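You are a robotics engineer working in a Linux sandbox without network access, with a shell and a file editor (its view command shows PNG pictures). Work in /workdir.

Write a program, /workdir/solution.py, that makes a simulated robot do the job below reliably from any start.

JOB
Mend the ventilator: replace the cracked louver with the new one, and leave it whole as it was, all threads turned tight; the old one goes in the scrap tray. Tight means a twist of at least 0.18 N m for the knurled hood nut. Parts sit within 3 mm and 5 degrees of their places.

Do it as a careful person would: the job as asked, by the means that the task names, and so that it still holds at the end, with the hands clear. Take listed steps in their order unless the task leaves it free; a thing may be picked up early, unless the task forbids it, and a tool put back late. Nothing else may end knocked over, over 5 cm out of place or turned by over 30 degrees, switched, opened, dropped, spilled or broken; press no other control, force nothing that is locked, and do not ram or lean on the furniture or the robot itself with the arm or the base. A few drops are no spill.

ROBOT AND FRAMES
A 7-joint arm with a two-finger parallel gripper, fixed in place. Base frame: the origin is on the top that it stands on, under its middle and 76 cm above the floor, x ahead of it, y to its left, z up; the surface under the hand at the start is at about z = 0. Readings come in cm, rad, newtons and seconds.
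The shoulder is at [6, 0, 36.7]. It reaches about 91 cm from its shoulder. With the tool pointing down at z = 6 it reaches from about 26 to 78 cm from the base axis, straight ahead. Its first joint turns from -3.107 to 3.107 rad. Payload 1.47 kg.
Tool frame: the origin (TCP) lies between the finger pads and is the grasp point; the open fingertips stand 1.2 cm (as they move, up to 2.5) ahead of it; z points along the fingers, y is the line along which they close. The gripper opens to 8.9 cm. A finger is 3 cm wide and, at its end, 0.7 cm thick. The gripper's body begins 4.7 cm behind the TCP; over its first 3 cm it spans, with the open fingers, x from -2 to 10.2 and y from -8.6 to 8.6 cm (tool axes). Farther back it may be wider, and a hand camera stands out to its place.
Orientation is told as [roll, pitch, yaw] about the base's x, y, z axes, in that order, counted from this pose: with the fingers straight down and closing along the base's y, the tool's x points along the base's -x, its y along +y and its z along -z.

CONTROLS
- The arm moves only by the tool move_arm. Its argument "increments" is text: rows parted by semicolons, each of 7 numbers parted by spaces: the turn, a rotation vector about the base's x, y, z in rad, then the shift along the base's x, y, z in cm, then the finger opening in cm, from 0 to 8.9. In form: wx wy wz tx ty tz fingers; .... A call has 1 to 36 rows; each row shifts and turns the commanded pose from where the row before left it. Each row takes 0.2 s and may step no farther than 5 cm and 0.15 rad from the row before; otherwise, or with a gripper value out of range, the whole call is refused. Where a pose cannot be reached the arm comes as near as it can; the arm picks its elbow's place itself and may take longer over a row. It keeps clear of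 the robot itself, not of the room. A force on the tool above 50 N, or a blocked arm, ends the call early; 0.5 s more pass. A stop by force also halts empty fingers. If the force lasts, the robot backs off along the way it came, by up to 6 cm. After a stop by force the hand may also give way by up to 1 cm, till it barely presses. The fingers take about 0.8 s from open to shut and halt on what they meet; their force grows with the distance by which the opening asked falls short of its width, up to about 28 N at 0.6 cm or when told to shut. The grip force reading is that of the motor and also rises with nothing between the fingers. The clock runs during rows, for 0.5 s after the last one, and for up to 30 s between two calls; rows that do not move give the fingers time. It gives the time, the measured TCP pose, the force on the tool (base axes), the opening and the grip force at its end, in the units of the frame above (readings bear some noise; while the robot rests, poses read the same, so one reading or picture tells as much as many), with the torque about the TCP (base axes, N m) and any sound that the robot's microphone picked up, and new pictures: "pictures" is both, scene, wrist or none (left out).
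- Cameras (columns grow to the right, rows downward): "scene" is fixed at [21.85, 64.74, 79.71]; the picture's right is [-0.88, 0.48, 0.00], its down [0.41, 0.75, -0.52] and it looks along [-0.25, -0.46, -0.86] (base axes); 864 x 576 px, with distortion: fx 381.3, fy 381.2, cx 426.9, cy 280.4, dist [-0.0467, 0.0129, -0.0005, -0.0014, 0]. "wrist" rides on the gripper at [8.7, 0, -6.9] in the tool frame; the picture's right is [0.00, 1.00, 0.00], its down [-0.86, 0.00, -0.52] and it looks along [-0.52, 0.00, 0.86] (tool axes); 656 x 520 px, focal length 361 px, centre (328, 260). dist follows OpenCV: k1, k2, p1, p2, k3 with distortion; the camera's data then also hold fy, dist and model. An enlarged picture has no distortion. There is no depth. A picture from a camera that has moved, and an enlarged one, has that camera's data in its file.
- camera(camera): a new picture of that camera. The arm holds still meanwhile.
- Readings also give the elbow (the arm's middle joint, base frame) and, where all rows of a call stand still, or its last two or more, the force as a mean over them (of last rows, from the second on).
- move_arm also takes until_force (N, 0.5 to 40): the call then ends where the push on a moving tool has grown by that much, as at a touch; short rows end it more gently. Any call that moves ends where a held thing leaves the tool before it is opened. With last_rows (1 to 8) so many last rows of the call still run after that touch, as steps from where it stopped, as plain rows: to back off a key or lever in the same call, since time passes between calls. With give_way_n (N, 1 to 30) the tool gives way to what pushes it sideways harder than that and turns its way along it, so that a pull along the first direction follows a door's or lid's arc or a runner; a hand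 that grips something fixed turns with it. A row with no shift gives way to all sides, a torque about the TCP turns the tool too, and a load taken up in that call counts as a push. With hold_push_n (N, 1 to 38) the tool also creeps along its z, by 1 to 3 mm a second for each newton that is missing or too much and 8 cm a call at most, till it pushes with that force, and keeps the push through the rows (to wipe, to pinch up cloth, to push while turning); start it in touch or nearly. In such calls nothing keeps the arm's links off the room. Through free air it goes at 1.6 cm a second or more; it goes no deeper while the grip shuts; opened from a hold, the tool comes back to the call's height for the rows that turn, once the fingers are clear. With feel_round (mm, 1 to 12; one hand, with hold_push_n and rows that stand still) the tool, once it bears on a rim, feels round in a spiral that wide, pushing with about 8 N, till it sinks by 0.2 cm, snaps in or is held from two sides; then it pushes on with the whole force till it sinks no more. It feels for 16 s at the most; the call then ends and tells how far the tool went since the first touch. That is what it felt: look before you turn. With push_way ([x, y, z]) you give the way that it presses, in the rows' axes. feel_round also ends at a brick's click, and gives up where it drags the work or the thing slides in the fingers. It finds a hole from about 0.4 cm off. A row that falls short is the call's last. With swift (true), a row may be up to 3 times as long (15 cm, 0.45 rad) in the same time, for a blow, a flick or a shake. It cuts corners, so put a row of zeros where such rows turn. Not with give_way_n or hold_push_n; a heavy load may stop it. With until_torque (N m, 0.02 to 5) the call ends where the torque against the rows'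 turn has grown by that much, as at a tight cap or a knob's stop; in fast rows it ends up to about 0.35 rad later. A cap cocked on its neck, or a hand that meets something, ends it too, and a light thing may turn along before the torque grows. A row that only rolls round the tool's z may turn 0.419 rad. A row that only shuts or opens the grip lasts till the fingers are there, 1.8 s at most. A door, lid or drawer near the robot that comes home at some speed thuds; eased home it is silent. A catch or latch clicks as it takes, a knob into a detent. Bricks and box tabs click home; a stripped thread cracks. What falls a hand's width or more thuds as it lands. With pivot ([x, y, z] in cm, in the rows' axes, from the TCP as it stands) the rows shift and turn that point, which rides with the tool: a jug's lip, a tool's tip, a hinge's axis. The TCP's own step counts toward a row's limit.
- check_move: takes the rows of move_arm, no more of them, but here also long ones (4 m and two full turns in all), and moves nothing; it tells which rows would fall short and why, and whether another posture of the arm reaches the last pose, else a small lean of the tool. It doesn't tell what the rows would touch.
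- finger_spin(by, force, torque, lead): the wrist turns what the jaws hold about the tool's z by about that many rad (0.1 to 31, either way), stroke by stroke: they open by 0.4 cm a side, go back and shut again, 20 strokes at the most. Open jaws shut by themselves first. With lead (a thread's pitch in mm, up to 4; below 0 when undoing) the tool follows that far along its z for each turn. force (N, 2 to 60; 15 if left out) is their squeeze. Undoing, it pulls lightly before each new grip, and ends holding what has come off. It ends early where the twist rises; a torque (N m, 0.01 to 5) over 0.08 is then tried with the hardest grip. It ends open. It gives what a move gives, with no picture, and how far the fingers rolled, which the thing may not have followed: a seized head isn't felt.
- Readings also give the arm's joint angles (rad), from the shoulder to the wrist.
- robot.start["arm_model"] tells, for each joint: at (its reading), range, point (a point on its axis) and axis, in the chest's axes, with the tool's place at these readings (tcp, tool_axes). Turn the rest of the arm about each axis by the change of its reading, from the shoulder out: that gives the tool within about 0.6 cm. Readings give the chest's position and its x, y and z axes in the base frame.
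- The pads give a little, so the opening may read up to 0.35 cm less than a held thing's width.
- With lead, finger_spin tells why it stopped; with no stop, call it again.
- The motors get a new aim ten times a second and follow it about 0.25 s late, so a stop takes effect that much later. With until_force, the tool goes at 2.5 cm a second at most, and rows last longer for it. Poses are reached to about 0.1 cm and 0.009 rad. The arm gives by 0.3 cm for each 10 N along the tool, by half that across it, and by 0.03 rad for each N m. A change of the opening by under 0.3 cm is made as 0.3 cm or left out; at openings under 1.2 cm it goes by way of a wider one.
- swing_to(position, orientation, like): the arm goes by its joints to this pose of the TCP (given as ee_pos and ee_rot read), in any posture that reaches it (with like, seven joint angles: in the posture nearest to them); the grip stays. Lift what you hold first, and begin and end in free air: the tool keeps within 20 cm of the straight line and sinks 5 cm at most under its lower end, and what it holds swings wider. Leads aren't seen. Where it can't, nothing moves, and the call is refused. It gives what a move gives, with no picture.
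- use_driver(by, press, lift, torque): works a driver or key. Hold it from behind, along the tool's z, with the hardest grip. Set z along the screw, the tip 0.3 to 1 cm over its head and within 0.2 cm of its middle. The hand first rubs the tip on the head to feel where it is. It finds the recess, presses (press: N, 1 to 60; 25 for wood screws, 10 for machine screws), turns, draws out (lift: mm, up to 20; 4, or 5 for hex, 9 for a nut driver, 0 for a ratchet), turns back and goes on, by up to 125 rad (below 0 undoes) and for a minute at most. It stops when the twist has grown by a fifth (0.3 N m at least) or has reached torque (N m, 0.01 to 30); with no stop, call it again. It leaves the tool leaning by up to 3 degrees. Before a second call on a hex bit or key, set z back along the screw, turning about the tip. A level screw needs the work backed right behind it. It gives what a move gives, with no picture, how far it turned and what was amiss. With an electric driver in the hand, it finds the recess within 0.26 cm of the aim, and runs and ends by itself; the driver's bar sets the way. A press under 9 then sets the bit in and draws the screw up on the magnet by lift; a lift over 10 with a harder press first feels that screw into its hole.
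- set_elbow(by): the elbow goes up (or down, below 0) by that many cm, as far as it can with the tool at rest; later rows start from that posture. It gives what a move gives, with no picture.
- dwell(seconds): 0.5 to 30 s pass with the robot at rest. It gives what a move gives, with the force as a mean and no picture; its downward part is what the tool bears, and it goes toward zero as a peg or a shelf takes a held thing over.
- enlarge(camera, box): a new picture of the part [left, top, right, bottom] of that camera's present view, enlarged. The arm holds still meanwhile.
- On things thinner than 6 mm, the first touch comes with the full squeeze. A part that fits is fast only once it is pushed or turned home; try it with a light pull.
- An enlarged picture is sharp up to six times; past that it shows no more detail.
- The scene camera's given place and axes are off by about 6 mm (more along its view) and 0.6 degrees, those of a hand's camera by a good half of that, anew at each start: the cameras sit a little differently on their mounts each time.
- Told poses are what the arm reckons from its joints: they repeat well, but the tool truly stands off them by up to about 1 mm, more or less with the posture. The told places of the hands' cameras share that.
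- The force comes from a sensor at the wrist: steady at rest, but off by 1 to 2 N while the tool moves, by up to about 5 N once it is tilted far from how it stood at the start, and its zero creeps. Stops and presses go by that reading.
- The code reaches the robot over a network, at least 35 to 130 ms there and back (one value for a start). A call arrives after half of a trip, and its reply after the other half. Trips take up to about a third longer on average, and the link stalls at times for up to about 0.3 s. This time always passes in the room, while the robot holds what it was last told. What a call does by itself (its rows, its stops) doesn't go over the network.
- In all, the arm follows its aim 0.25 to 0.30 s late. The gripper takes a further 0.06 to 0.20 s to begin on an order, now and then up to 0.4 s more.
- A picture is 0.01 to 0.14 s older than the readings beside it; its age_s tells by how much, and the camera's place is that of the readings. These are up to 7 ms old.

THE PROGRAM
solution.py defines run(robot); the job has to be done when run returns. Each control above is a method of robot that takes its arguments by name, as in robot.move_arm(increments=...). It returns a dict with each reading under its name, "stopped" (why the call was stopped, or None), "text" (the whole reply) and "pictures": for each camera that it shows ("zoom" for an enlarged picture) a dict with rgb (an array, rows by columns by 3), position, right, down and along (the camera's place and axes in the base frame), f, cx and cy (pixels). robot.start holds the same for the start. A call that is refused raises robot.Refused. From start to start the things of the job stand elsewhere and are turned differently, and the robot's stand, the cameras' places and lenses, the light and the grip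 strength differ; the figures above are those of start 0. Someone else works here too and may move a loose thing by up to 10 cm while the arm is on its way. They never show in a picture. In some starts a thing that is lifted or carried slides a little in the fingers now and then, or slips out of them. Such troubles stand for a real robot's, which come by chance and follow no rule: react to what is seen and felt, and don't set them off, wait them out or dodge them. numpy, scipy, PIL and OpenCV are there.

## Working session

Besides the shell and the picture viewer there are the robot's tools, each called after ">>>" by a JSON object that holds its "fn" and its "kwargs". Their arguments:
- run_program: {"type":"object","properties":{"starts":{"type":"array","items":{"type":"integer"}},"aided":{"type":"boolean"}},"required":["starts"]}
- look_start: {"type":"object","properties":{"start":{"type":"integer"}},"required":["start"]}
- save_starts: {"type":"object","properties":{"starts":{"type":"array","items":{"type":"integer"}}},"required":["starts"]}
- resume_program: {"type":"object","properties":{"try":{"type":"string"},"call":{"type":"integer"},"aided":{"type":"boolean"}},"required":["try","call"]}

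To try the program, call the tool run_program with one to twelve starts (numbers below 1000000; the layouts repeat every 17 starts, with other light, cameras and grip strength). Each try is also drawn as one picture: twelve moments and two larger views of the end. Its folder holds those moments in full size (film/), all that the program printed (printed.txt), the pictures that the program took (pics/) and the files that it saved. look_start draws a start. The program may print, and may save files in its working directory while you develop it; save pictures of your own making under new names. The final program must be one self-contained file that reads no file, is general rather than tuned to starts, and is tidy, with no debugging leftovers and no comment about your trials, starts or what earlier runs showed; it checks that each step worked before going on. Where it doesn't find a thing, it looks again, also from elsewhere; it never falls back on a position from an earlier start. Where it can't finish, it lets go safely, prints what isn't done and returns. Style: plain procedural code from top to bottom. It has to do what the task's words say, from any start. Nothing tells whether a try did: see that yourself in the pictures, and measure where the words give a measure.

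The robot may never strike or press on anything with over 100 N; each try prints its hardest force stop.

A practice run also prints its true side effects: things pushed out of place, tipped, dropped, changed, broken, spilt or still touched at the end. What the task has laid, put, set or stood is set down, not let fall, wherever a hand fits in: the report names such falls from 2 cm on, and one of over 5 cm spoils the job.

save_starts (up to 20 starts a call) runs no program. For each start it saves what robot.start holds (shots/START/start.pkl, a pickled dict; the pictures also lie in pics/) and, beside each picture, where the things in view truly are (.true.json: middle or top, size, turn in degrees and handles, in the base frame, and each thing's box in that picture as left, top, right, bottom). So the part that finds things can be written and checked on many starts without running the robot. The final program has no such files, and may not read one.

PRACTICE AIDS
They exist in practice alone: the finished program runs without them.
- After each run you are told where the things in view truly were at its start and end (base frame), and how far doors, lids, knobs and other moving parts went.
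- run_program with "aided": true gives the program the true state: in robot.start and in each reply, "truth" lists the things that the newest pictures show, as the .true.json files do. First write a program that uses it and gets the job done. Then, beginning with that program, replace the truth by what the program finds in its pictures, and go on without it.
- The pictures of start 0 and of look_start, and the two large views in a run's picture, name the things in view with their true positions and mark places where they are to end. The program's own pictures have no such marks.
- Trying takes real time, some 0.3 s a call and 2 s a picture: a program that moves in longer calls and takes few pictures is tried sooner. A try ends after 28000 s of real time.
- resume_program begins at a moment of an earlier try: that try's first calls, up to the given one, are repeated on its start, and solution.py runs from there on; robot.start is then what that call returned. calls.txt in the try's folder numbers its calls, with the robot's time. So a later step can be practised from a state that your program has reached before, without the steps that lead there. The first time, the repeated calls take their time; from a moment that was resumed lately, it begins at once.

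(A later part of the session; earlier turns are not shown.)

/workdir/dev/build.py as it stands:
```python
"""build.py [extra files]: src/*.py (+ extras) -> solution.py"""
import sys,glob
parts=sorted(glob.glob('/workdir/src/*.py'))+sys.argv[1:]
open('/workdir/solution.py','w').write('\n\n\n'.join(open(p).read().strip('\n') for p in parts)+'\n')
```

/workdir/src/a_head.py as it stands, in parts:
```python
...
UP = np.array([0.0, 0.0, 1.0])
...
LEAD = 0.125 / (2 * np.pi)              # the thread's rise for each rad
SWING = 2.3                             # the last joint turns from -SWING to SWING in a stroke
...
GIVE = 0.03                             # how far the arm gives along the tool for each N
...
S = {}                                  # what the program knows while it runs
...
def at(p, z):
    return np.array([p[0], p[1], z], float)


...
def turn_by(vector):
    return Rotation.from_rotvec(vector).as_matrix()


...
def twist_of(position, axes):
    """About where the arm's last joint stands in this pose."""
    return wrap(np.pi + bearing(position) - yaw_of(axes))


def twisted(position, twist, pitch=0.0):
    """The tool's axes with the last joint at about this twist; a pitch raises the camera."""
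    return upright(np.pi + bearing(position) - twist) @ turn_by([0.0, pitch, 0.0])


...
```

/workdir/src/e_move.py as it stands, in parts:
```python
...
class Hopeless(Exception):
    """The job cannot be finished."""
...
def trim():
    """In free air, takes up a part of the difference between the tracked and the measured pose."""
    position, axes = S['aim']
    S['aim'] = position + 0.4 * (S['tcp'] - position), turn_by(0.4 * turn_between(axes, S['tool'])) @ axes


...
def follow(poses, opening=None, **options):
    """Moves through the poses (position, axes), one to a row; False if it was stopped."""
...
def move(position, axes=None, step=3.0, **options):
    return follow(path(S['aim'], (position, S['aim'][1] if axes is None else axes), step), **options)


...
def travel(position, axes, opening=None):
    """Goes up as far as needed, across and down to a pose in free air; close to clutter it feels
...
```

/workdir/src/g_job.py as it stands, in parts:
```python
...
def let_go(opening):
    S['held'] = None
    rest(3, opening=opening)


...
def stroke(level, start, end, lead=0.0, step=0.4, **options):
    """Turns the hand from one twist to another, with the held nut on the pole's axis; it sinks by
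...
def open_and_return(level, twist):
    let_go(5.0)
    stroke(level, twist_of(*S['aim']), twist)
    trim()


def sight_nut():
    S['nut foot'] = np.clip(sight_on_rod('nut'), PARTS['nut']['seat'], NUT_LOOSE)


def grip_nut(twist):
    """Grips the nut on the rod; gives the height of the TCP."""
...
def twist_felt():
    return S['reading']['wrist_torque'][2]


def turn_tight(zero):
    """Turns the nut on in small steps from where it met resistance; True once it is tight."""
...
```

```bash
cd /workdir && cat runs/037_start125/log.txt | cut -c1-260 | head -150; ls runs/037_start125 runs/037_start125/pics | head -100
```

```text
195 STEP nut set_aside
212 spots [[0.84 56.50 45.00 0.00] [0.48 34.00 70.00 0.00] [0.26 42.50 25.50 0.00] [0.20 53.00 29.00 0.00] [0.10 44.50 31.00 0.00] [0.15 44.50 22.00 0.00] [0.05 50.00 32.00 0.00] [0.10 53.50 25.00 0.00]]
224   bore 0.89 1.29
224   bore 0.88 1.07
224   bore 0.73 0.61
224   bore 0.97 0.51
224   bore 0.96 0.60
224   bore 0.70 0.55
224   bore 0.64 0.80
224   bore 0.93 0.70
224   bore 0.94 0.82
224   bore 0.89 0.95
224   bore 0.55 0.90
224   bore -0.89 1.02
224   bore -0.87 1.07
224 tumbled nut [[0.84 56.60 45.80 1.70 -0.64 0.77 0.00] [0.51 56.50 45.90 1.70 -0.87 0.49 0.00] [0.49 56.60 45.90 1.70 0.48 -0.88 0.00] [0.48 56.50 45.80 1.70 0.81 -0.58 0.00] [0.35 56.60 45.90 1.70 -0.20 -0.68 0.71]]
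231 part nut 0.76 0.81 [57.43 44.77 1.66] [-0.66 0.75 0.00]
235 draw out nut [0.00 0.00 1.45] [0.66 -0.75 0.00] [0.00 0.00 -1.00] [-4.24 4.24 0.00]
254   bore 0.88 1.24
254   bore 0.88 1.11
254   bore 0.90 1.26
254   bore 0.95 1.11
254   bore 0.75 1.35
254   bore 0.97 1.20
254   bore 0.78 0.80
254   bore 0.67 1.11
254   bore 0.95 1.10
254   bore -0.85 1.35
254   bore -0.85 1.11
254 tumbled nut [[0.53 51.40 49.70 1.70 -0.63 0.78 0.00] [0.52 51.40 49.60 1.70 -0.69 0.72 0.00] [0.43 51.50 49.50 1.70 -0.08 0.70 0.71] [0.38 51.40 49.50 1.70 0.85 -0.52 0.00] [0.37 51.50 49.50 1.70 0.31 0.63 0.71]]
254   free 0.61 [51.47 49.67 1.79] [-0.67 0.74 0.00]
254   free 0.58 [51.46 49.65 1.83] [-0.69 0.73 0.02]
254   bore 0.68 1.28
254   bore 0.94 1.09
254   bore 0.72 1.33
254   bore 0.96 1.20
254   free 0.41 [51.51 49.46 1.67] [-0.14 0.70 0.70]
254   free 0.40 [51.49 49.63 1.80] [0.80 -0.59 -0.10]
254 TROUBLE there is no room for the hand at the nut [52.20 50.08 11.05] 8.88 
262   bore 0.81 1.03
262   bore 0.81 1.03
262 part nut 0.64 0.79 [52.64 48.65 1.66] [-0.69 0.72 0.00]
270   held? 0.51 0.26 [-1.30 -0.00 2.04] [0.96 -0.00 -0.29]
270   held? 0.51 0.68 [-1.12 -0.00 1.67] [0.96 -0.00 -0.29]
270   held? 0.68 0.79 [-1.12 -0.00 1.62] [0.96 -0.00 -0.27]
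270 held nut 0.79 [-1.12 -0.00 1.62] [0.96 -0.00 -0.27]
274 TROUBLE the nut left the fingers [46.99 48.20 14.27] 0.00 stopped in row 14: the held thing left the tool; the commanded pose is now the measured one
296 spots [[1.05 37.00 67.50 0.00] [0.22 43.00 25.50 0.00] [0.18 48.50 29.50 12.50] [0.16 53.50 27.50 0.00] [0.09 44.50 31.00 0.00] [0.04 51.00 31.50 0.00] [0.11 53.00 23.50 0.00] [-0.09 47.00 26.50 0.00] [-0.07 48.00 20.50 0.00]]
310   bore 0.93 1.01
310   bore 0.90 1.00
310   bore 0.63 0.99
310   bore 0.88 1.16
310   bore 0.81 1.02
310   bore 0.82 1.16
310   bore -0.92 0.79
310 tumbled nut [[0.40 43.70 22.90 2.90 -0.66 -0.75 0.00] [0.29 43.10 23.20 2.90 0.76 0.65 0.00] [0.28 43.80 22.50 2.90 0.59 0.81 0.00] [0.15 44.10 23.10 2.90 -0.60 0.38 0.71] [0.15 44.10 23.20 2.90 -0.71 -0.01 0.71]]
310   free 0.41 [43.62 22.97 3.07] [-0.65 -0.76 0.01]
310   free 0.31 [43.50 23.00 3.33] [0.63 0.77 0.05]
310   free 0.32 [43.44 22.94 2.89] [0.67 0.74 0.05]
310   bore 0.92 0.82
310   bore 0.70 1.00
310   bore 0.90 0.86
310   free 0.20 [44.26 23.01 2.98] [-0.50 0.56 0.66]
328 pole [48.19 26.19 -0.04 0.01] 0.76
328 on rod nut 0.25 -0.97 17.70
328 on rod nut 0.16 -0.95 19.86
328 on rod nut 0.17 -0.99 19.87
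328 spots [[0.97 37.00 67.50 0.00] [0.23 54.00 27.50 12.50] [0.15 43.00 29.00 0.00] [0.13 53.00 29.50 0.00] [0.12 46.00 20.50 0.00] [0.12 50.00 20.50 0.00] [-0.01 49.50 32.50 0.00] [0.06 54.00 25.50 0.00] [0.00 42.00 25.00 0.00]]
339   bore 0.95 1.05
339   bore 0.91 0.55
339   bore 0.80 1.05
339   bore 0.71 1.00
339   bore 0.68 0.96
339   bore -0.90 0.43
339   bore -0.87 1.33
339 tumbled nut [[0.11 56.40 27.90 14.20 -0.44 0.55 0.71] [0.09 56.60 28.80 14.20 -1.00 -0.03 0.00] [0.08 56.90 28.80 14.20 1.00 0.10 0.00] [0.07 56.70 28.70 14.20 -0.70 0.11 0.71] [0.06 56.70 28.80 14.20 -0.92 -0.39 0.00]]
339   bore 0.69 0.96
339   bore 0.69 0.96
339   free 0.14 [56.32 27.75 14.30] [-0.39 0.60 0.69]
339   free 0.09 [56.82 28.89 14.90] [-1.00 -0.05 0.08]
339   free 0.08 [56.72 28.94 13.95] [0.98 0.16 0.10]
339   bore 0.55 0.96
339   free 0.07 [56.74 28.70 14.54] [-0.69 0.10 0.71]
353   bore 0.93 1.04
353   bore 0.95 1.04
353   bore 0.59 0.95
353   bore 0.84 1.02
353   bore 0.77 1.01
353   bore 0.61 1.01
353   bore -0.89 1.02
353   bore -0.92 0.84
353 tumbled nut [[0.17 42.40 28.50 2.90 0.97 -0.25 0.00] [0.15 42.30 28.50 2.90 0.94 -0.34 0.00] [0.11 42.40 28.50 2.90 0.57 -0.82 0.00] [0.10 42.30 28.30 2.90 0.60 0.37 0.71] [0.09 42.40 28.40 2.90 0.37 -0.60 0.71]]
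353   free 0.33 [42.78 27.45 0.39] [0.83 -0.17 0.53]
353   free 0.32 [42.99 28.25 0.56] [0.80 -0.26 0.53]
353   free 0.21 [42.93 27.79 0.64] [0.63 -0.76 -0.15]
353   bore 0.69 0.96
353   bore 0.90 1.02
353   bore 0.65 1.01
353   bore 0.87 1.02
353   free 0.13 [42.25 27.77 2.76] [0.56 0.31 0.77]
371 spots [[0.99 37.00 67.50 0.00] [0.48 37.50 73.50 0.00] [0.22 53.00 28.50 0.00] [0.25 43.50 23.50 0.00] [0.44 3.50 39.50 0.00] [0.18 45.50 28.50 12.50] [0.08 44.50 31.00 0.00] [0.05 50.00 31.50 0.00] [0.06 42.50 27.50 0.00]]
382   bore 1.00 0.59
382   bore 0.98 0.51
382   bore 0.68 1.08
382   bore 0.75 1.15
382   bore 0.70 1.09
382   bore 0.69 1.14
382   bore 0.74 1.12
382   bore 0.74 1.11
382   bore 0.77 1.15
382   bore 0.58 1.18
382   bore -1.00 0.58
382   bore -0.98 0.54
382 tumbled nut [[0.61 36.90 68.00 1.70 -0.35 0.61 0.71] [0.59 36.90 68.00 1.70 -0.37 -0.60 0.71] [0.57 36.90 68.00 1.70 0.62 0.34 0.71] [0.56 37.00 68.00 1.70 -0.60 -0.37 0.71] [0.47 37.00 68.00 0.90 0.00 0.00 -1.00]]
382   bore 0.87 1.02
382   bore 0.71 0.93
382   bore 0.87 1.02
382   bore 0.72 0.92
382   free 0.56 [36.91 68.00 1.51] [-0.30 0.48 0.83]
382   bore 0.73 1.06
382   bore 0.78 1.14
382   bore 0.73 1.07
382   bore 0.77 1.15
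382   free 0.00 [36.91 67.99 1.53] [-0.43 -0.50 0.75]
382   bore 0.77 1.09
382   bore 0.76 1.07
382   bore 0.77 1.09
382   bore 0.76 1.07
382   free 0.62 [36.90 67.99 1.51] [0.60 0.33 0.73]
382   bore 0.77 1.07
382   bore 0.75 1.11
382   bore 0.77 1.06
382   bore 0.76 1.11
382   free 0.60 [36.91 67.98 1.44] [-0.55 -0.31 0.78]
392 part nut 0.60 0.89 [37.44 67.16 0.71] [-0.35 0.61 0.71]
396 draw out nut [0.61 -0.96 1.33] [0.85 0.53 -0.00] [-0.42 0.66 -0.62] [4.24 -4.24 0.00]
420   bore 0.95 0.08
420   bore 0.97 0.45
420   bore 0.56 1.19
420   bore 0.73 1.17
420   bore 0.79 1.15
420   bore 0.56 1.17
420   bore 0.84 1.16
420   bore 0.72 1.24
420   bore 0.75 1.17
420   bore -0.94 0.08
420   bore -0.97 0.47
420 tumbled nut [[0.47 41.30 63.70 1.70 0.09 0.70 0.71] [0.47 41.30 63.70 1.70 0.60 -0.38 0.71] [0.46 41.30 63.70 1.70 0.36 0.61 0.71] [0.42 41.30 63.70 1.70 0.19 -0.68 0.71] [0.42 41.20 63.60 0.90 0.00 0.00 -1.00]]
420   bore 0.62 1.19
420   bore 0.76 1.16
runs/037_start125:
calls.txt
ck_0195.pkl
ck_0257.pkl
ck_0278.pkl
ck_0424.pkl
ck_0559.pkl
ck_0588.pkl
ck_0622.pkl
ck_0636.pkl
ck_0655.pkl
ck_0668.pkl
ck_0684.pkl
ck_0697.pkl
film
film.png
log.txt
looks.txt
pics
printed.txt
solution.py

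runs/037_start125/pics:
111_wrist.json
111_wrist.png
114_wrist.json
114_wrist.png
116_wrist.json
116_wrist.png
119_wrist.json
119_wrist.png
121_wrist.json
121_wrist.png
124_wrist.json
124_wrist.png
133_wrist.json
133_wrist.png
135_wrist.json
135_wrist.png
140_wrist.json
140_wrist.png
145_wrist.json
145_wrist.png
152_wrist.json
152_wrist.png
156_wrist.json
156_wrist.png
158_wrist.json
158_wrist.png
160_wrist.json
160_wrist.png
163_wrist.json
163_wrist.png
165_wrist.json
165_wrist.png
168_wrist.json
168_wrist.png
170_wrist.json
170_wrist.png
172_wrist.json
172_wrist.png
174_wrist.json
174_wrist.png
177_wrist.json
177_wrist.png
179_wrist.json
179_wrist.png
182_wrist.json
182_wrist.png
184_wrist.json
184_wrist.png
186_wrist.json
186_wrist.png
188_wrist.json
188_wrist.png
191_wrist.json
191_wrist.png
194_wrist.json
194_wrist.png
203_wrist.json
203_wrist.png
205_wrist.json
205_wrist.png
209_wrist.json
209_wrist.png
211_wrist.json
211_wrist.png
213_wrist.json
213_wrist.png
218_wrist.json
218_wrist.png
220_wrist.json
220_wrist.png
226_wrist.json
226_wrist.png
232_wrist.json
232_wrist.png
235_wrist.json
235_wrist.png
243_wrist.json
```

View /workdir/runs/037_start125/film.png

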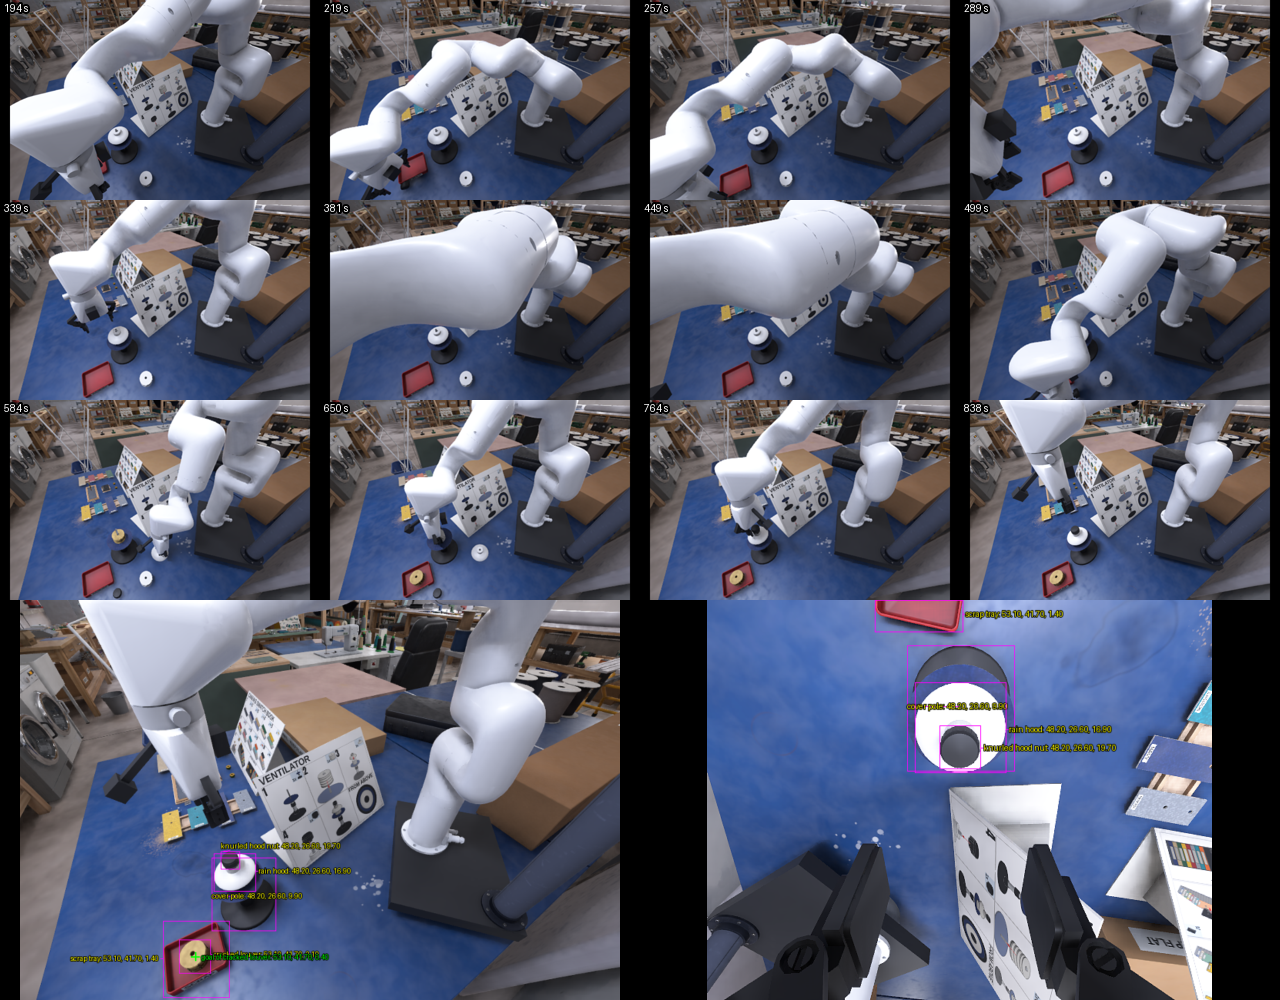

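```bash
cd /workdir && grep -v bore runs/037_start125/log.txt | cut -c1-220 | awk '$1>=420' | grep -v 'held?' | grep -v '  free'; cat dev/at.py
```

```text
420 tumbled nut [[0.47 41.30 63.70 1.70 0.09 0.70 0.71] [0.47 41.30 63.70 1.70 0.60 -0.38 0.71] [0.46 41.30 63.70 1.70 0.36 0.61 0.71] [0.42 41.30 63.70 1.70 0.19 -0.68 0.71] [0.42 41.20 63.60 0.90 0.00 0.00 -1.00]]
420 TROUBLE there is no room for the hand at the nut [40.02 61.70 24.08] 8.88 
440 spots [[0.90 41.00 63.50 0.00] [0.41 16.50 53.00 0.00] [0.48 47.50 30.00 12.50] [0.46 3.00 40.00 0.00] [0.26 53.00 25.50 0.00] [0.25 45.50 22.00 0.00] [0.09 44.00 31.00 0.00] [0.06 50.50 31.50 0.00] [0.06 42.50 27.00
462 tumbled nut [[0.71 41.20 63.70 0.90 0.00 0.00 -1.00] [0.48 41.40 63.80 1.70 -0.24 0.67 0.71] [0.44 41.50 63.80 1.70 -0.56 0.43 0.71] [0.43 41.40 63.80 1.70 0.70 -0.09 0.71] [0.41 41.60 63.70 1.70 -1.00 -0.07 0.00]]
472 part nut 0.53 0.66 [41.30 63.64 2.30] [0.00 0.00 -1.00]
480 held nut 0.88 [0.41 -0.00 1.01] [-0.75 -0.00 0.66]
486 park [42.00 44.00 0.00] True
493 set down nut 0.11
503 tumbled nut [[0.55 42.30 44.20 1.70 -0.65 -0.76 0.00] [0.49 42.40 44.10 1.70 0.52 0.86 0.00] [0.48 42.30 44.30 1.70 -0.79 -0.61 0.00] [0.44 42.30 44.20 1.70 0.65 0.28 0.71] [0.44 42.30 44.10 1.70 -0.55 0.44 0.71]]
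510 part nut 0.51 0.61 [43.18 45.25 1.66] [-0.62 -0.78 0.00]
518 held nut 0.77 [0.19 -0.00 3.03] [-0.62 -0.00 -0.78]
524 park [42.00 44.00 0.00] True
530 set down nut -0.09
534 part nut 0.65 0.86 [42.49 44.73 0.00] [0.00 0.00 1.00]
537 part nut 0.71 0.86 [42.44 44.68 0.00] [0.00 0.00 1.00]
545 held nut 0.78 [0.01 0.00 2.80] [-0.00 0.00 -1.00]
549 park [42.00 44.00 0.00] True
554 set down nut -0.02
559 part nut 0.78 0.87 [42.07 44.05 0.00] [0.00 0.00 1.00]
559 STEP hood set_aside
563 pole [48.11 26.23 -0.03 0.01] 0.91
573 held hood 0.76 [0.00 -0.00 4.36] [-0.00 0.00 -1.00]
578 park [30.00 22.00 0.00] True
584 set down hood 0.04
588 part hood 1.02 0.99 [29.99 22.04 0.00] [0.00 0.00 1.00]
588 STEP cracked louver discard
592 pole [48.14 26.20 -0.08 0.00] 0.89
605 held cracked louver 0.76 [-0.02 0.00 2.92] [-0.00 -0.00 -1.00]
608 tray [53.04 41.88 0.00] 0.80 0.97
613 tray [53.09 41.73 0.00] 0.79 0.98
618 set down cracked louver 0.09
622 part cracked louver 0.98 0.98 [53.08 41.70 0.40] [0.00 0.00 1.00]
622 STEP new louver install
629 part new louver 1.01 0.99 [32.34 35.79 0.00] [0.00 0.00 1.00]
636 held new louver 0.74 [0.06 -0.00 2.91] [-0.00 -0.00 -1.00]
641 held new louver 0.80 [0.06 -0.00 2.91] [-0.00 0.00 -1.00]
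641 pole [48.15 26.21 0.00 0.00] 0.83
650 find rod new louver [0.00 0.00] 0.08
655 pole [48.13 26.21 -0.02 -0.01] 0.85
655 on rod new louver 0.96 0.98 12.55
655 STEP hood install
660 part hood 0.96 0.99 [30.03 22.00 0.00] [0.00 0.00 1.00]
668 held hood 0.79 [0.03 0.00 4.35] [-0.00 0.00 -1.00]
673 held hood 0.73 [0.03 0.00 4.36] [-0.00 0.00 -1.00]
673 pole [48.14 26.20 -0.01 -0.00] 0.89
680 find rod hood [0.00 0.00] 0.08
684 pole [48.14 26.21 -0.02 0.03] 0.90
684 on rod hood 0.92 0.97 15.32
684 STEP nut fasten
690 part nut 1.01 0.92 [42.08 44.02 0.00] [0.00 0.00 1.00]
697 held nut 0.78 [0.03 -0.00 2.79] [-0.00 -0.00 -1.00]
705 held nut 0.76 [0.03 -0.00 2.78] [-0.00 0.00 -1.00]
705 pole [48.18 26.21 -0.03 0.04] 0.90
710 find rod nut [0.00 0.00] 0.04
713 pull 0.00 [-0.60 0.70 -0.10] True
717 pole [48.18 26.23 -0.03 0.04] 0.85
717 on rod nut 0.68 0.95 19.21
753 pole [48.19 26.19 -0.03 0.04] 0.80
753 on rod nut 0.58 0.95 18.93
788 pole [48.20 26.23 -0.03 0.04] 0.80
788 on rod nut 0.60 0.98 18.65
830 tight 0.26 -0.51 21.33 [0.60 0.50 3.30] 3.35 28.30
831 tight 0.31 -0.46 21.33 [0.00 -0.30 5.10] 3.35 28.00
832 tight 0.33 -0.41 21.32 [-1.60 -0.60 4.30] 3.35 27.90
836 pole [48.26 26.62 -0.00 0.01] 0.83
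836 on rod nut 0.85 0.96 18.48
"""at.py run cols width [crop l,t,r,b|full] gamma times..."""
import sys; sys.path.insert(0,'/workdir/dev')
from util import *
run,cols,w,crop,gam=sys.argv[1],int(sys.argv[2]),int(sys.argv[3]),sys.argv[4],float(sys.argv[5]); ims=[]
for t in sys.argv[6:]:
    r=run
    if ':' in t: r,t=t.split(':')
    f=pic_at(r,float(t)); i=cv2.imread(f)
    if crop!='full':
        l,tp,rr,b=map(int,crop.split(',')); i=i[tp:b,l:rr]
    i=((i/255.)**gam*255).astype(np.uint8); i=cv2.resize(i,(w,int(w*i.shape[0]/i.shape[1])),interpolation=cv2.INTER_CUBIC)
    cv2.putText(i,t+' '+os.path.basename(f)[:3],(4,16),0,.55,(0,255,255),1); ims.append(i)
sheet(ims,'/tmp/m.png',cols,w,ims[0].shape[0])
```

```bash
cd /workdir && python3 dev/at.py 037_start125 3 430 full 0.8 217 223 231 248 253 262 && cat runs/037_start125/calls.txt | sed -n 1,40p | cut -c1-200
```

```text
1 3.2 s move_arm
2 4.4 s set_elbow
3 7.9 s move_arm
4 8.8 s move_arm
5 11.9 s move_arm
6 12.8 s move_arm
7 16.3 s move_arm
8 17.2 s move_arm
9 20.3 s move_arm
10 21.2 s move_arm
11 24.4 s move_arm
12 25.3 s move_arm
13 31.0 s move_arm
14 31.9 s move_arm
15 41.4 s move_arm
16 42.3 s move_arm
17 45.0 s move_arm
18 47.7 s move_arm
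19 50.4 s move_arm
20 53.3 s move_arm
21 55.8 s move_arm
22 59.0 s move_arm
23 60.0 s move_arm
24 61.9 s move_arm
25 65.2 s move_arm
26 66.8 s move_arm
27 70.1 s move_arm
28 71.0 s move_arm
29 72.9 s move_arm
30 76.2 s move_arm
31 77.8 s move_arm
32 81.1 s move_arm
33 82.0 s move_arm
34 83.1 s move_arm
35 85.0 s move_arm
36 88.3 s move_arm
37 90.0 s move_arm
38 93.2 s move_arm
39 94.1 s move_arm
40 96.0 s move_arm
```

View /tmp/m.png

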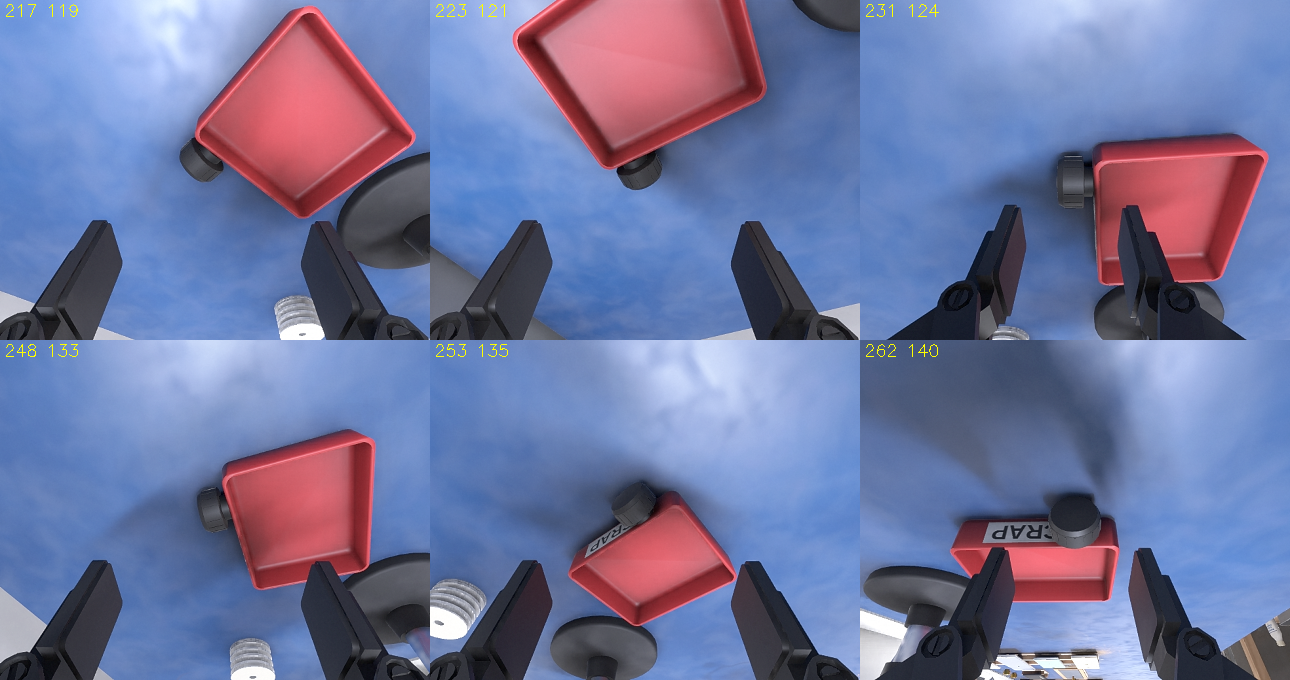

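```bash
cd /workdir && tail -32 runs/037_start125/calls.txt | cut -c1-200; cat runs/037_start125/printed.txt | tail -20; sed -n 95,125p runs/037_start125/calls.txt
```

```text
341 764.3 s move_arm
342 765.2 s move_arm
343 767.1 s move_arm
344 771.2 s move_arm
345 772.9 s move_arm
346 776.1 s move_arm
347 777.0 s move_arm
348 778.9 s move_arm
349 782.6 s move_arm
350 784.3 s move_arm
351 787.5 s move_arm
352 788.4 s move_arm
353 789.5 s move_arm
354 791.4 s move_arm
355 800.1 s move_arm
356 801.8 s move_arm
357 805.0 s move_arm
358 805.9 s move_arm
359 807.9 s move_arm
360 815.8 s move_arm
361 818.1 s move_arm
362 821.5 s move_arm
363 822.4 s move_arm
364 824.3 s move_arm
365 829.2 s move_arm
366 830.1 s move_arm
367 831.0 s move_arm
368 831.9 s move_arm
369 834.0 s move_arm
370 835.2 s move_arm
371 836.1 s move_arm
372 838.0 s move_arm
Trying again: there is no room for the hand at the nut
Trying again: the nut left the fingers
Trying again: there is no room for the hand at the nut
The ventilator is mended.
95 234.6 s move_arm
96 240.9 s move_arm
97 244.2 s move_arm
98 245.9 s move_arm
99 247.4 s move_arm
100 249.2 s move_arm
101 250.1 s move_arm
102 253.2 s move_arm
103 254.1 s move_arm
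104 257.0 s move_arm
105 257.2 s check_move
106 260.6 s move_arm
107 261.5 s move_arm
108 262.5 s move_arm
109 264.9 s move_arm
110 267.0 s move_arm
111 268.5 s move_arm
112 269.6 s move_arm
113 270.4 s check_move
114 273.9 s move_arm
115 275.8 s move_arm
116 277.5 s move_arm
117 282.6 s move_arm
118 283.5 s move_arm
119 284.8 s set_elbow
120 289.3 s move_arm
121 290.2 s move_arm
122 294.8 s move_arm
123 295.7 s move_arm
124 304.5 s move_arm
125 305.4 s move_arm
```

```bash
cd /workdir && cat > solution.py <<'E'
def run(robot):
    print(robot.start.get('text'))
E
grep -h "truly, at the end" -r runs/035_start12*/ 2>/dev/null | head -3; ls runs/035_start126
```

```text
calls.txt
ck_0029.pkl
ck_0170.pkl
ck_0196.pkl
ck_0228.pkl
ck_0239.pkl
ck_0257.pkl
ck_0269.pkl
ck_0284.pkl
ck_0296.pkl
film
film.png
log.txt
looks.txt
pics
printed.txt
solution.py
```

>>> {"fn": "resume_program", "kwargs": {"try": "037_start125", "call": 360}}

```text
start 125: the program ran to its end; ended at 717 s after 0 calls; force stops 0; side effects: wj scrap was pushed out of place; picture: runs/038_start125/film.png
truly, at the start (base frame, cm): cover pole middle [48.2, 26.2, 9.9], turned -139.0 degrees; louver middle [32.4, 35.8, 1.7], turned 49.0 degrees; rain hood middle [48.2, 26.2, 16.9], turned -139.0 degrees; knurled hood nut middle [48.2, 26.2, 19.7], turned -139.0 degrees; cracked louver middle [48.2, 26.2, 14.2], turned -139.0 degrees; scrap tray top [58.3, 38.5, 0.4], turned -135.0 degrees; cover pole leaflet middle [35.9, -7.4, 13.3], turned -121.0 degrees
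truly, at the end (base frame, cm): 
clock: 717.2
ee_pos: [38.66, 49.13, 69.81]
ee_rot: [-0.348, 1.066, 2.492]
ft_force: [-0.3, 2.5, -0.1]
wrist_torque: [-0.16, -0.02, -0.32]
opening: 0.0
finger_force: 22.3
joint angles: [-1.295, -0.766, 1.761, 0.7, -0.157, 1.576, 1.208]
elbow: [5.32, 21.6, 57.1]
out of reach, approached as far as the arm can: row 2 (row 2: the arm is stretched; short by 0.1 cm and 0.07 rad)
joints allow a turn about the tool's z of: [1.92, -4.363]
chest position: [0.02, 0.0, 36.69]
chest axes: [[1.0, -0.0001, 0.0], [0.0001, 1.0, 0.0], [0.0, 0.0, 1.0]]
hardest press of base, trunk or arm so far: 52 N
stops so far: 2
stopped in row 3: the torque grew by the amount asked; the commanded pose is now the measured one
```

>>> {"fn": "resume_program", "kwargs": {"try": "037_start125", "call": 365}}

```text
start 125: the program ran to its end; ended at 724 s after 0 calls; force stops 0; side effects: wj scrap was pushed out of place; picture: runs/039_start125/film.png
truly, at the start (base frame, cm): cover pole middle [48.2, 26.2, 9.9], turned -139.0 degrees; louver middle [32.4, 35.8, 1.7], turned 49.0 degrees; rain hood middle [48.2, 26.2, 16.9], turned -139.0 degrees; knurled hood nut middle [48.2, 26.2, 19.7], turned -139.0 degrees; cracked louver middle [48.2, 26.2, 14.2], turned -139.0 degrees; scrap tray top [58.3, 38.5, 0.4], turned -135.0 degrees; cover pole leaflet middle [35.9, -7.4, 13.3], turned -121.0 degrees
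truly, at the end (base frame, cm): 
clock: 723.6
ee_pos: [38.62, 49.1, 70.18]
ee_rot: [-0.356, 1.066, 2.461]
ft_force: [0.0, 1.5, -0.2]
wrist_torque: [-0.11, -0.01, -0.2]
opening: 0.0
finger_force: 22.3
joint angles: [-1.428, -0.806, 1.801, 0.513, -0.115, 1.677, 1.197]
elbow: [7.92, 22.5, 56.1]
out of reach, approached as far as the arm can: row 2 (row 2: the arm is stretched; short by 0.0 cm and 0.105 rad)
joints allow a turn about the tool's z of: [1.92, -4.363]
chest position: [0.02, 0.0, 36.69]
chest axes: [[1.0, -0.0001, 0.0], [0.0001, 1.0, 0.0], [0.0, 0.0, 1.0]]
hardest press of base, trunk or arm so far: 52 N
stops so far: 2
stopped in row 3: the torque grew by the amount asked; the commanded pose is now the measured one
```

```bash
cd /workdir && cat dev/x_base.py dev/x_drop.py; cat dev/ed.py; python3 - <<'E'
import json,glob
f=glob.glob('/workdir/shots/*/pics/*wrist.true.json')[:1] or glob.glob('/workdir/shots/*/*wrist.true.json')[:1]
print(f); print(open(f[0]).read()[:900])
E
```

```text
def tr(names=('cover pole', 'knurled hood nut')):
    return [(x['centre'], x['yaw'], x.get('tilt')) for x in S['robot'].camera(camera='scene')['truth'] if x['name'] in names]
def show(tag):
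    r = S['reading']
    print(tag, 'z', r['ee_pos'][2], 'F', r['ft_force'], 'T', r['wrist_torque'][2], 'op', r['opening'], (r['stopped'] or '')[:17], tr())
def withdraw(): pass
TRUE = {'nut': 'knurled hood nut', 'hood': 'rain hood', 'new louver': 'louver', 'cracked louver': 'cracked louver'}
def tr(names):
    seen = S['robot'].camera(camera='scene')['truth'] + S['robot'].camera(camera='wrist')['truth']
    return [(x['centre'], x.get('tilt')) for x in seen if x['name'] in names][:1]
def drop_test(name, cases):
    for pitch, z in cases:
        persist(take, name)
        log('TEST drop', pitch, z)
        place = parking_places(name)[0][1]
        axes = twisted(place, 1.57 if pitch else 0.0, pitch)
        travel(at(place, z), axes)
        S['last seen'][name] = place
        let_go(8.0)
        rest(8)
        seen = tr((TRUE[name],))
        log('TRUTH', seen)
        print('dropped', name, pitch, z, place[:2], seen, '%.0f' % S['reading']['clock'])
        recover()
        try:
            persist(take, name)
        finally:
            seen = tr((TRUE[name],))
            log('TRUTH', seen)
            print('   then', seen, '%.0f' % S['reading']['clock'])
    park(name)
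_sd = set_down
def set_down(*a):
    name = S['held']
    try: _sd(*a)
    finally: log('TRUTH', tr((TRUE[name],)), S['loose'].get(name))
_survey = survey
def survey():
    _survey()
    experiment()
    raise Hopeless('experiment over')
def sub(path, old, new, n=1):
    s=open('/workdir/'+path).read()
    assert s.count(old)>=1, (path, old)
    assert n==0 or s.count(old)==n, (path, old, s.count(old))
    open('/workdir/'+path,'w').write(s.replace(old,new))
def func(path, name, new):
    """replace a top-level def"""
    import re
    s=open('/workdir/'+path).read()
    m=re.search(r'^def %s\(.*?(?=\n\n\n|\Z)'%name, s, re.S|re.M)
    assert m, name
    if new.strip(): s=s[:m.start()]+new.strip('\n')+s[m.end():]
    else: s=s[:m.start()]+s[m.end():].lstrip('\n')
    open('/workdir/'+path,'w').write(s)
['/workdir/shots/3/pics/000_wrist.true.json']
{"time_s": 0.0, "things": [{"name": "cover pole", "centre": [45.0, 25.2, 9.9], "size": [14.0, 14.0, 19.7], "yaw": -126.0, "tilt": 0, "foot_top_z": [0.0, 19.7], "box": [311, 168, 407, 280]}, {"name": "louver", "centre": [25.8, 17.6, 1.7], "size": [5.4, 5.4, 3.4], "yaw": -16.0, "tilt": 0, "foot_top_z": [0.0, 3.4], "box": [279, 51, 324, 101]}, {"name": "rain hood", "centre": [45.0, 25.2, 16.9], "size": [9.0, 9.0, 3.2], "yaw": -126.0, "tilt": 0, "foot_top_z": [15.3, 18.5], "box": [326, 229, 400, 292]}, {"name": "knurled hood nut", "centre": [45.0, 25.2, 19.7], "size": [3.4, 3.4, 2.4], "yaw": -126.0, "tilt": 0, "foot_top_z": [18.5, 20.8], "box": [351, 267, 383, 299]}, {"name": "cracked louver", "centre": [45.0, 25.2, 14.2], "size": [5.4, 5.4, 3.4], "yaw": -126.0, "tilt": 0, "foot_top_z": [12.5, 15.9]}, {"name": "scrap tray", "top": [61.9, 35.0, 0.4], "size": [10.8, 8.8], "yaw": -135.0}]}
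```

```bash
cd /workdir && cat > /tmp/x.py <<'E'
def truth():
    seen = S['robot'].camera(camera='wrist')['truth']
    d = {x['name']: x for x in seen}
    return d['cover pole']['centre'][:2], d['cover pole']['yaw'], d['knurled hood nut']['yaw']
def pturn(by, step, push, **options):
    position, axes = S['aim']
    count = int(np.ceil(abs(by) / step))
    ok = follow([(position, turn_by(-UP * by * (k + 1) / count) @ axes) for k in range(count)], hold_push_n=push, **options)
    if ok:
        S['aim'] = at(position, S['tcp'][2] - GIVE * S['reading']['ft_force'][2]), S['aim'][1]
    return ok
def experiment():
    travel(at(S['pole'], 25.5), twisted(S['pole'], SWING), 5.0)
    for err in (0.0, 0.12, 0.2):
      for push in (0, 5, 10, 15):
        sight_nut()
        level = grip_nut(1.5)
        pturn(-0.6, 0.06, 10)
        pturn(-2.9, 0.15, 10)
        open_and_return(level, -SWING)
        sight_nut()
        before = truth()
        good = S['pole']
        S['pole'] = good + err * twisted(good, -SWING)[:, 0]
        zero = twist_felt()
        level = grip_nut(-SWING)
        t = S['reading']['clock']
        ok = pturn(2 * SWING, 0.15, push, until_torque=0.12) if push else stroke(level, -SWING, SWING, LEAD, 0.15, until_torque=0.12)
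        r = S['reading']
        mid = truth()
        text = 'err %.2f push %d: stopped %s after %.2f rad, %.1f s, F %s T %.2f dz %.2f' % (err, push, not ok, twist_of(*S['aim']) + SWING, r['clock'] - t, r['ft_force'], twist_felt() - zero, S['tcp'][2] - level)
        tight = turn_tight(zero)
        let_go(5.0)
        S['pole'] = good
        print(text, tight, before, mid, truth())
        move(at(S['pole'], level + 0.1))
        trim()
_survey = survey
def survey():
    _survey()
    experiment()
    raise Hopeless('experiment over')
E
python3 dev/build.py dev/log.py /tmp/x.py
```

```text
(no output)
```

>>> {"fn": "run_program", "kwargs": {"starts": [125,122], "aided": true}}

```text
start 125: the program ran to its end; ended at 436 s after 270 calls; force stops 0; side effects: none; picture: runs/040_start125/film.png
truly, at the start (base frame, cm): cover pole middle [48.2, 26.2, 9.9], turned -139.0 degrees; louver middle [32.4, 35.8, 1.7], turned 49.0 degrees; rain hood middle [48.2, 26.2, 16.9], turned -139.0 degrees; knurled hood nut middle [48.2, 26.2, 19.7], turned -139.0 degrees; cracked louver middle [48.2, 26.2, 14.2], turned -139.0 degrees; scrap tray top [58.3, 38.5, 0.4], turned -135.0 degrees; cover pole leaflet middle [35.9, -7.4, 13.3], turned -121.0 degrees
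truly, at the end (base frame, cm): cover pole middle [47.9, 26.3, 9.9], turned -145.0 degrees; louver middle [32.4, 35.8, 1.7], turned 49.0 degrees; rain hood middle [47.9, 26.3, 16.9], turned -145.0 degrees; knurled hood nut middle [47.9, 26.3, 19.7], turned -152.0 degrees; scrap tray top [58.3, 38.5, 0.4], turned -135.0 degrees; scrap tray middle [58.3, 38.5, 1.4], turned -135.0 degrees
err 0.00 push 0: stopped True after 3.42 rad, 5.8 s, F [0.0, 0.2, -0.1] T -0.13 dz -0.18 True ([48.2, 26.2], -139.0, 61.0) ([48.2, 26.2], -139.0, -135.0) ([48.2, 26.2], -139.0, -148.0)
err 0.00 push 5: stopped True after 3.09 rad, 5.9 s, F [0.0, 0.5, -0.2] T -0.12 dz -0.15 True ([48.3, 26.2], -138.0, 43.0) ([48.3, 26.2], -138.0, -135.0) ([48.3, 26.2], -138.0, -145.0)
err 0.00 push 10: stopped True after 3.30 rad, 6.8 s, F [0.0, 1.5, -0.2] T 0.02 dz -0.07 True ([48.3, 26.2], -138.0, 56.0) ([48.3, 26.2], -138.0, -133.0) ([48.3, 26.2], -138.0, -146.0)
err 0.00 push 15: stopped True after 3.29 rad, 5.8 s, F [0.1, 0.5, -0.1] T -0.12 dz -0.12 True ([48.3, 26.2], -138.0, 55.0) ([48.3, 26.2], -138.0, -133.0) ([48.3, 26.2], -138.0, -145.0)
err 0.12 push 0: stopped True after 3.41 rad, 6.5 s, F [-1.1, 0.1, -0.3] T -0.07 dz -0.16 True ([48.4, 26.2], -138.0, 55.0) ([48.1, 26.3], -143.0, -140.0) ([48.1, 26.3], -143.0, -152.0)
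err 0.12 push 5: stopped True after 3.15 rad, 5.6 s, F [0.2, 1.1, -0.1] T -0.13 dz -0.16 True ([48.1, 26.3], -143.0, 43.0) ([48.1, 26.3], -143.0, -138.0) ([48.1, 26.3], -143.0, -150.0)
err 0.12 push 10: stopped True after 3.20 rad, 5.3 s, F [0.2, 1.2, -0.2] T -0.16 dz -0.17 True ([48.2, 26.2], -142.0, 43.0) ([48.2, 26.2], -142.0, -141.0) ([48.2, 26.2], -142.0, -148.0)
err 0.12 push 15: stopped True after 3.18 rad, 5.3 s, F [0.1, 0.9, 0.1] T -0.15 dz -0.22 True ([48.2, 26.2], -142.0, 44.0) ([48.2, 26.2], -142.0, -138.0) ([48.2, 26.2], -142.0, -150.0)
err 0.20 push 0: stopped True after 3.18 rad, 5.6 s, F [-0.9, 0.3, 0.3] T -0.10 dz -0.14 True ([48.3, 26.2], -142.0, 43.0) ([47.9, 26.2], -145.0, -139.0) ([47.9, 26.2], -145.0, -151.0)
err 0.20 push 5: stopped True after 3.28 rad, 5.4 s, F [0.0, 0.5, 0.5] T -0.06 dz -0.07 True ([47.9, 26.2], -145.0, 44.0) ([47.9, 26.2], -145.0, -144.0) ([47.9, 26.2], -145.0, -151.0)
err 0.20 push 10: stopped True after 3.16 rad, 6.2 s, F [0.2, 1.0, -0.1] T -0.06 dz -0.10 True ([47.9, 26.2], -145.0, 43.0) ([47.9, 26.2], -145.0, -138.0) ([47.9, 26.2], -145.0, -152.0)
err 0.20 push 15: stopped True after 3.23 rad, 5.4 s, F [0.2, 0.4, 0.2] T -0.03 dz -0.20 True ([48.0, 26.2], -145.0, 43.0) ([47.9, 26.3], -145.0, -142.0) ([47.9, 26.3], -145.0, -152.0)
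Stopped: experiment over. Not done: take the nut off; take the hood off; put the cracked louver in the scrap tray; put the new louver on; put the hood on; screw the nut on tight.

start 122: the program ran to its end; ended at 427 s after 288 calls; force stops 0; side effects: none; picture: runs/040_start122/film.png
truly, at the start (base frame, cm): cover pole middle [45.0, 25.2, 9.9], turned -126.0 degrees; louver middle [25.8, 17.6, 1.7], turned -16.0 degrees; rain hood middle [45.0, 25.2, 16.9], turned -126.0 degrees; knurled hood nut middle [45.0, 25.2, 19.7], turned -126.0 degrees; cracked louver middle [45.0, 25.2, 14.2], turned -126.0 degrees; scrap tray top [61.9, 35.0, 0.4], turned -135.0 degrees; cover pole leaflet middle [32.5, -16.7, 13.3], turned -141.0 degrees
truly, at the end (base frame, cm): cover pole middle [44.1, 25.8, 9.9], turned -147.0 degrees; louver middle [25.8, 17.6, 1.7], turned -16.0 degrees; rain hood middle [44.1, 25.8, 16.9], turned -148.0 degrees; knurled hood nut middle [44.1, 25.8, 19.7], turned -155.0 degrees; cracked louver middle [44.1, 25.8, 14.2], turned -148.0 degrees; scrap tray top [61.9, 35.0, 0.4], turned -135.0 degrees; scrap tray middle [61.9, 35.0, 1.4], turned -135.0 degrees
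err 0.00 push 0: stopped True after 3.42 rad, 5.7 s, F [-1.1, 0.7, -0.2] T -0.15 dz -0.09 True ([45.1, 25.2], -126.0, 74.0) ([45.1, 25.2], -126.0, -122.0) ([45.1, 25.2], -126.0, -134.0)
err 0.00 push 5: stopped True after 3.32 rad, 5.4 s, F [2.4, 0.8, 0.2] T -0.24 dz -0.09 True ([45.1, 25.2], -126.0, 66.0) ([45.1, 25.2], -125.0, -128.0) ([45.0, 25.2], -125.0, -136.0)
err 0.00 push 10: stopped True after 3.28 rad, 5.3 s, F [-0.7, -0.9, 1.0] T -0.19 dz -0.08 True ([45.1, 25.2], -125.0, 65.0) ([45.1, 25.2], -125.0, -126.0) ([45.1, 25.2], -125.0, -134.0)
err 0.00 push 15: stopped True after 3.27 rad, 5.3 s, F [-0.5, -0.7, 1.4] T -0.12 dz -0.17 True ([45.1, 25.2], -125.0, 67.0) ([45.1, 25.2], -125.0, -121.0) ([45.1, 25.2], -126.0, -134.0)
err 0.12 push 0: stopped True after 3.42 rad, 5.7 s, F [0.2, -0.5, -0.2] T -0.14 dz -0.10 True ([45.1, 25.2], -125.0, 66.0) ([44.7, 25.4], -133.0, -133.0) ([44.7, 25.4], -133.0, -140.0)
err 0.12 push 5: stopped True after 3.33 rad, 5.3 s, F [1.1, -0.3, 0.1] T -0.15 dz -0.10 True ([44.7, 25.4], -133.0, 61.0) ([44.7, 25.4], -133.0, -130.0) ([44.7, 25.4], -133.0, -141.0)
err 0.12 push 10: stopped True after 3.03 rad, 5.0 s, F [-0.6, 0.4, 0.5] T -0.04 dz -0.18 True ([44.7, 25.4], -133.0, 45.0) ([44.7, 25.4], -133.0, -129.0) ([44.7, 25.4], -133.0, -140.0)
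err 0.12 push 15: stopped True after 3.05 rad, 5.0 s, F [1.3, 1.6, 0.1] T -0.04 dz -0.22 True ([44.7, 25.4], -133.0, 46.0) ([44.7, 25.4], -133.0, -126.0) ([44.7, 25.4], -133.0, -139.0)
err 0.20 push 0: stopped True after 3.52 rad, 6.6 s, F [-2.1, 0.5, -0.2] T -0.02 dz -0.12 True ([44.7, 25.4], -133.0, 62.0) ([44.0, 25.6], -145.0, -140.0) ([44.1, 25.7], -147.0, -153.0)
err 0.20 push 5: stopped True after 3.26 rad, 5.4 s, F [1.2, 0.4, -0.1] T -0.13 dz -0.10 True ([44.1, 25.7], -147.0, 46.0) ([44.1, 25.7], -147.0, -141.0) ([44.1, 25.8], -147.0, -155.0)
err 0.20 push 10: stopped True after 3.26 rad, 5.4 s, F [0.0, -0.4, 0.2] T -0.14 dz -0.08 True ([44.1, 25.8], -147.0, 45.0) ([44.1, 25.8], -147.0, -142.0) ([44.1, 25.8], -147.0, -155.0)
err 0.20 push 15: stopped True after 3.27 rad, 5.3 s, F [0.0, 1.0, 0.7] T -0.13 dz -0.24 True ([44.1, 25.8], -147.0, 45.0) ([44.1, 25.8], -147.0, -143.0) ([44.1, 25.8], -147.0, -155.0)
Stopped: experiment over. Not done: take the nut off; take the hood off; put the cracked louver in the scrap tray; put the new louver on; put the hood on; screw the nut on tight.
```

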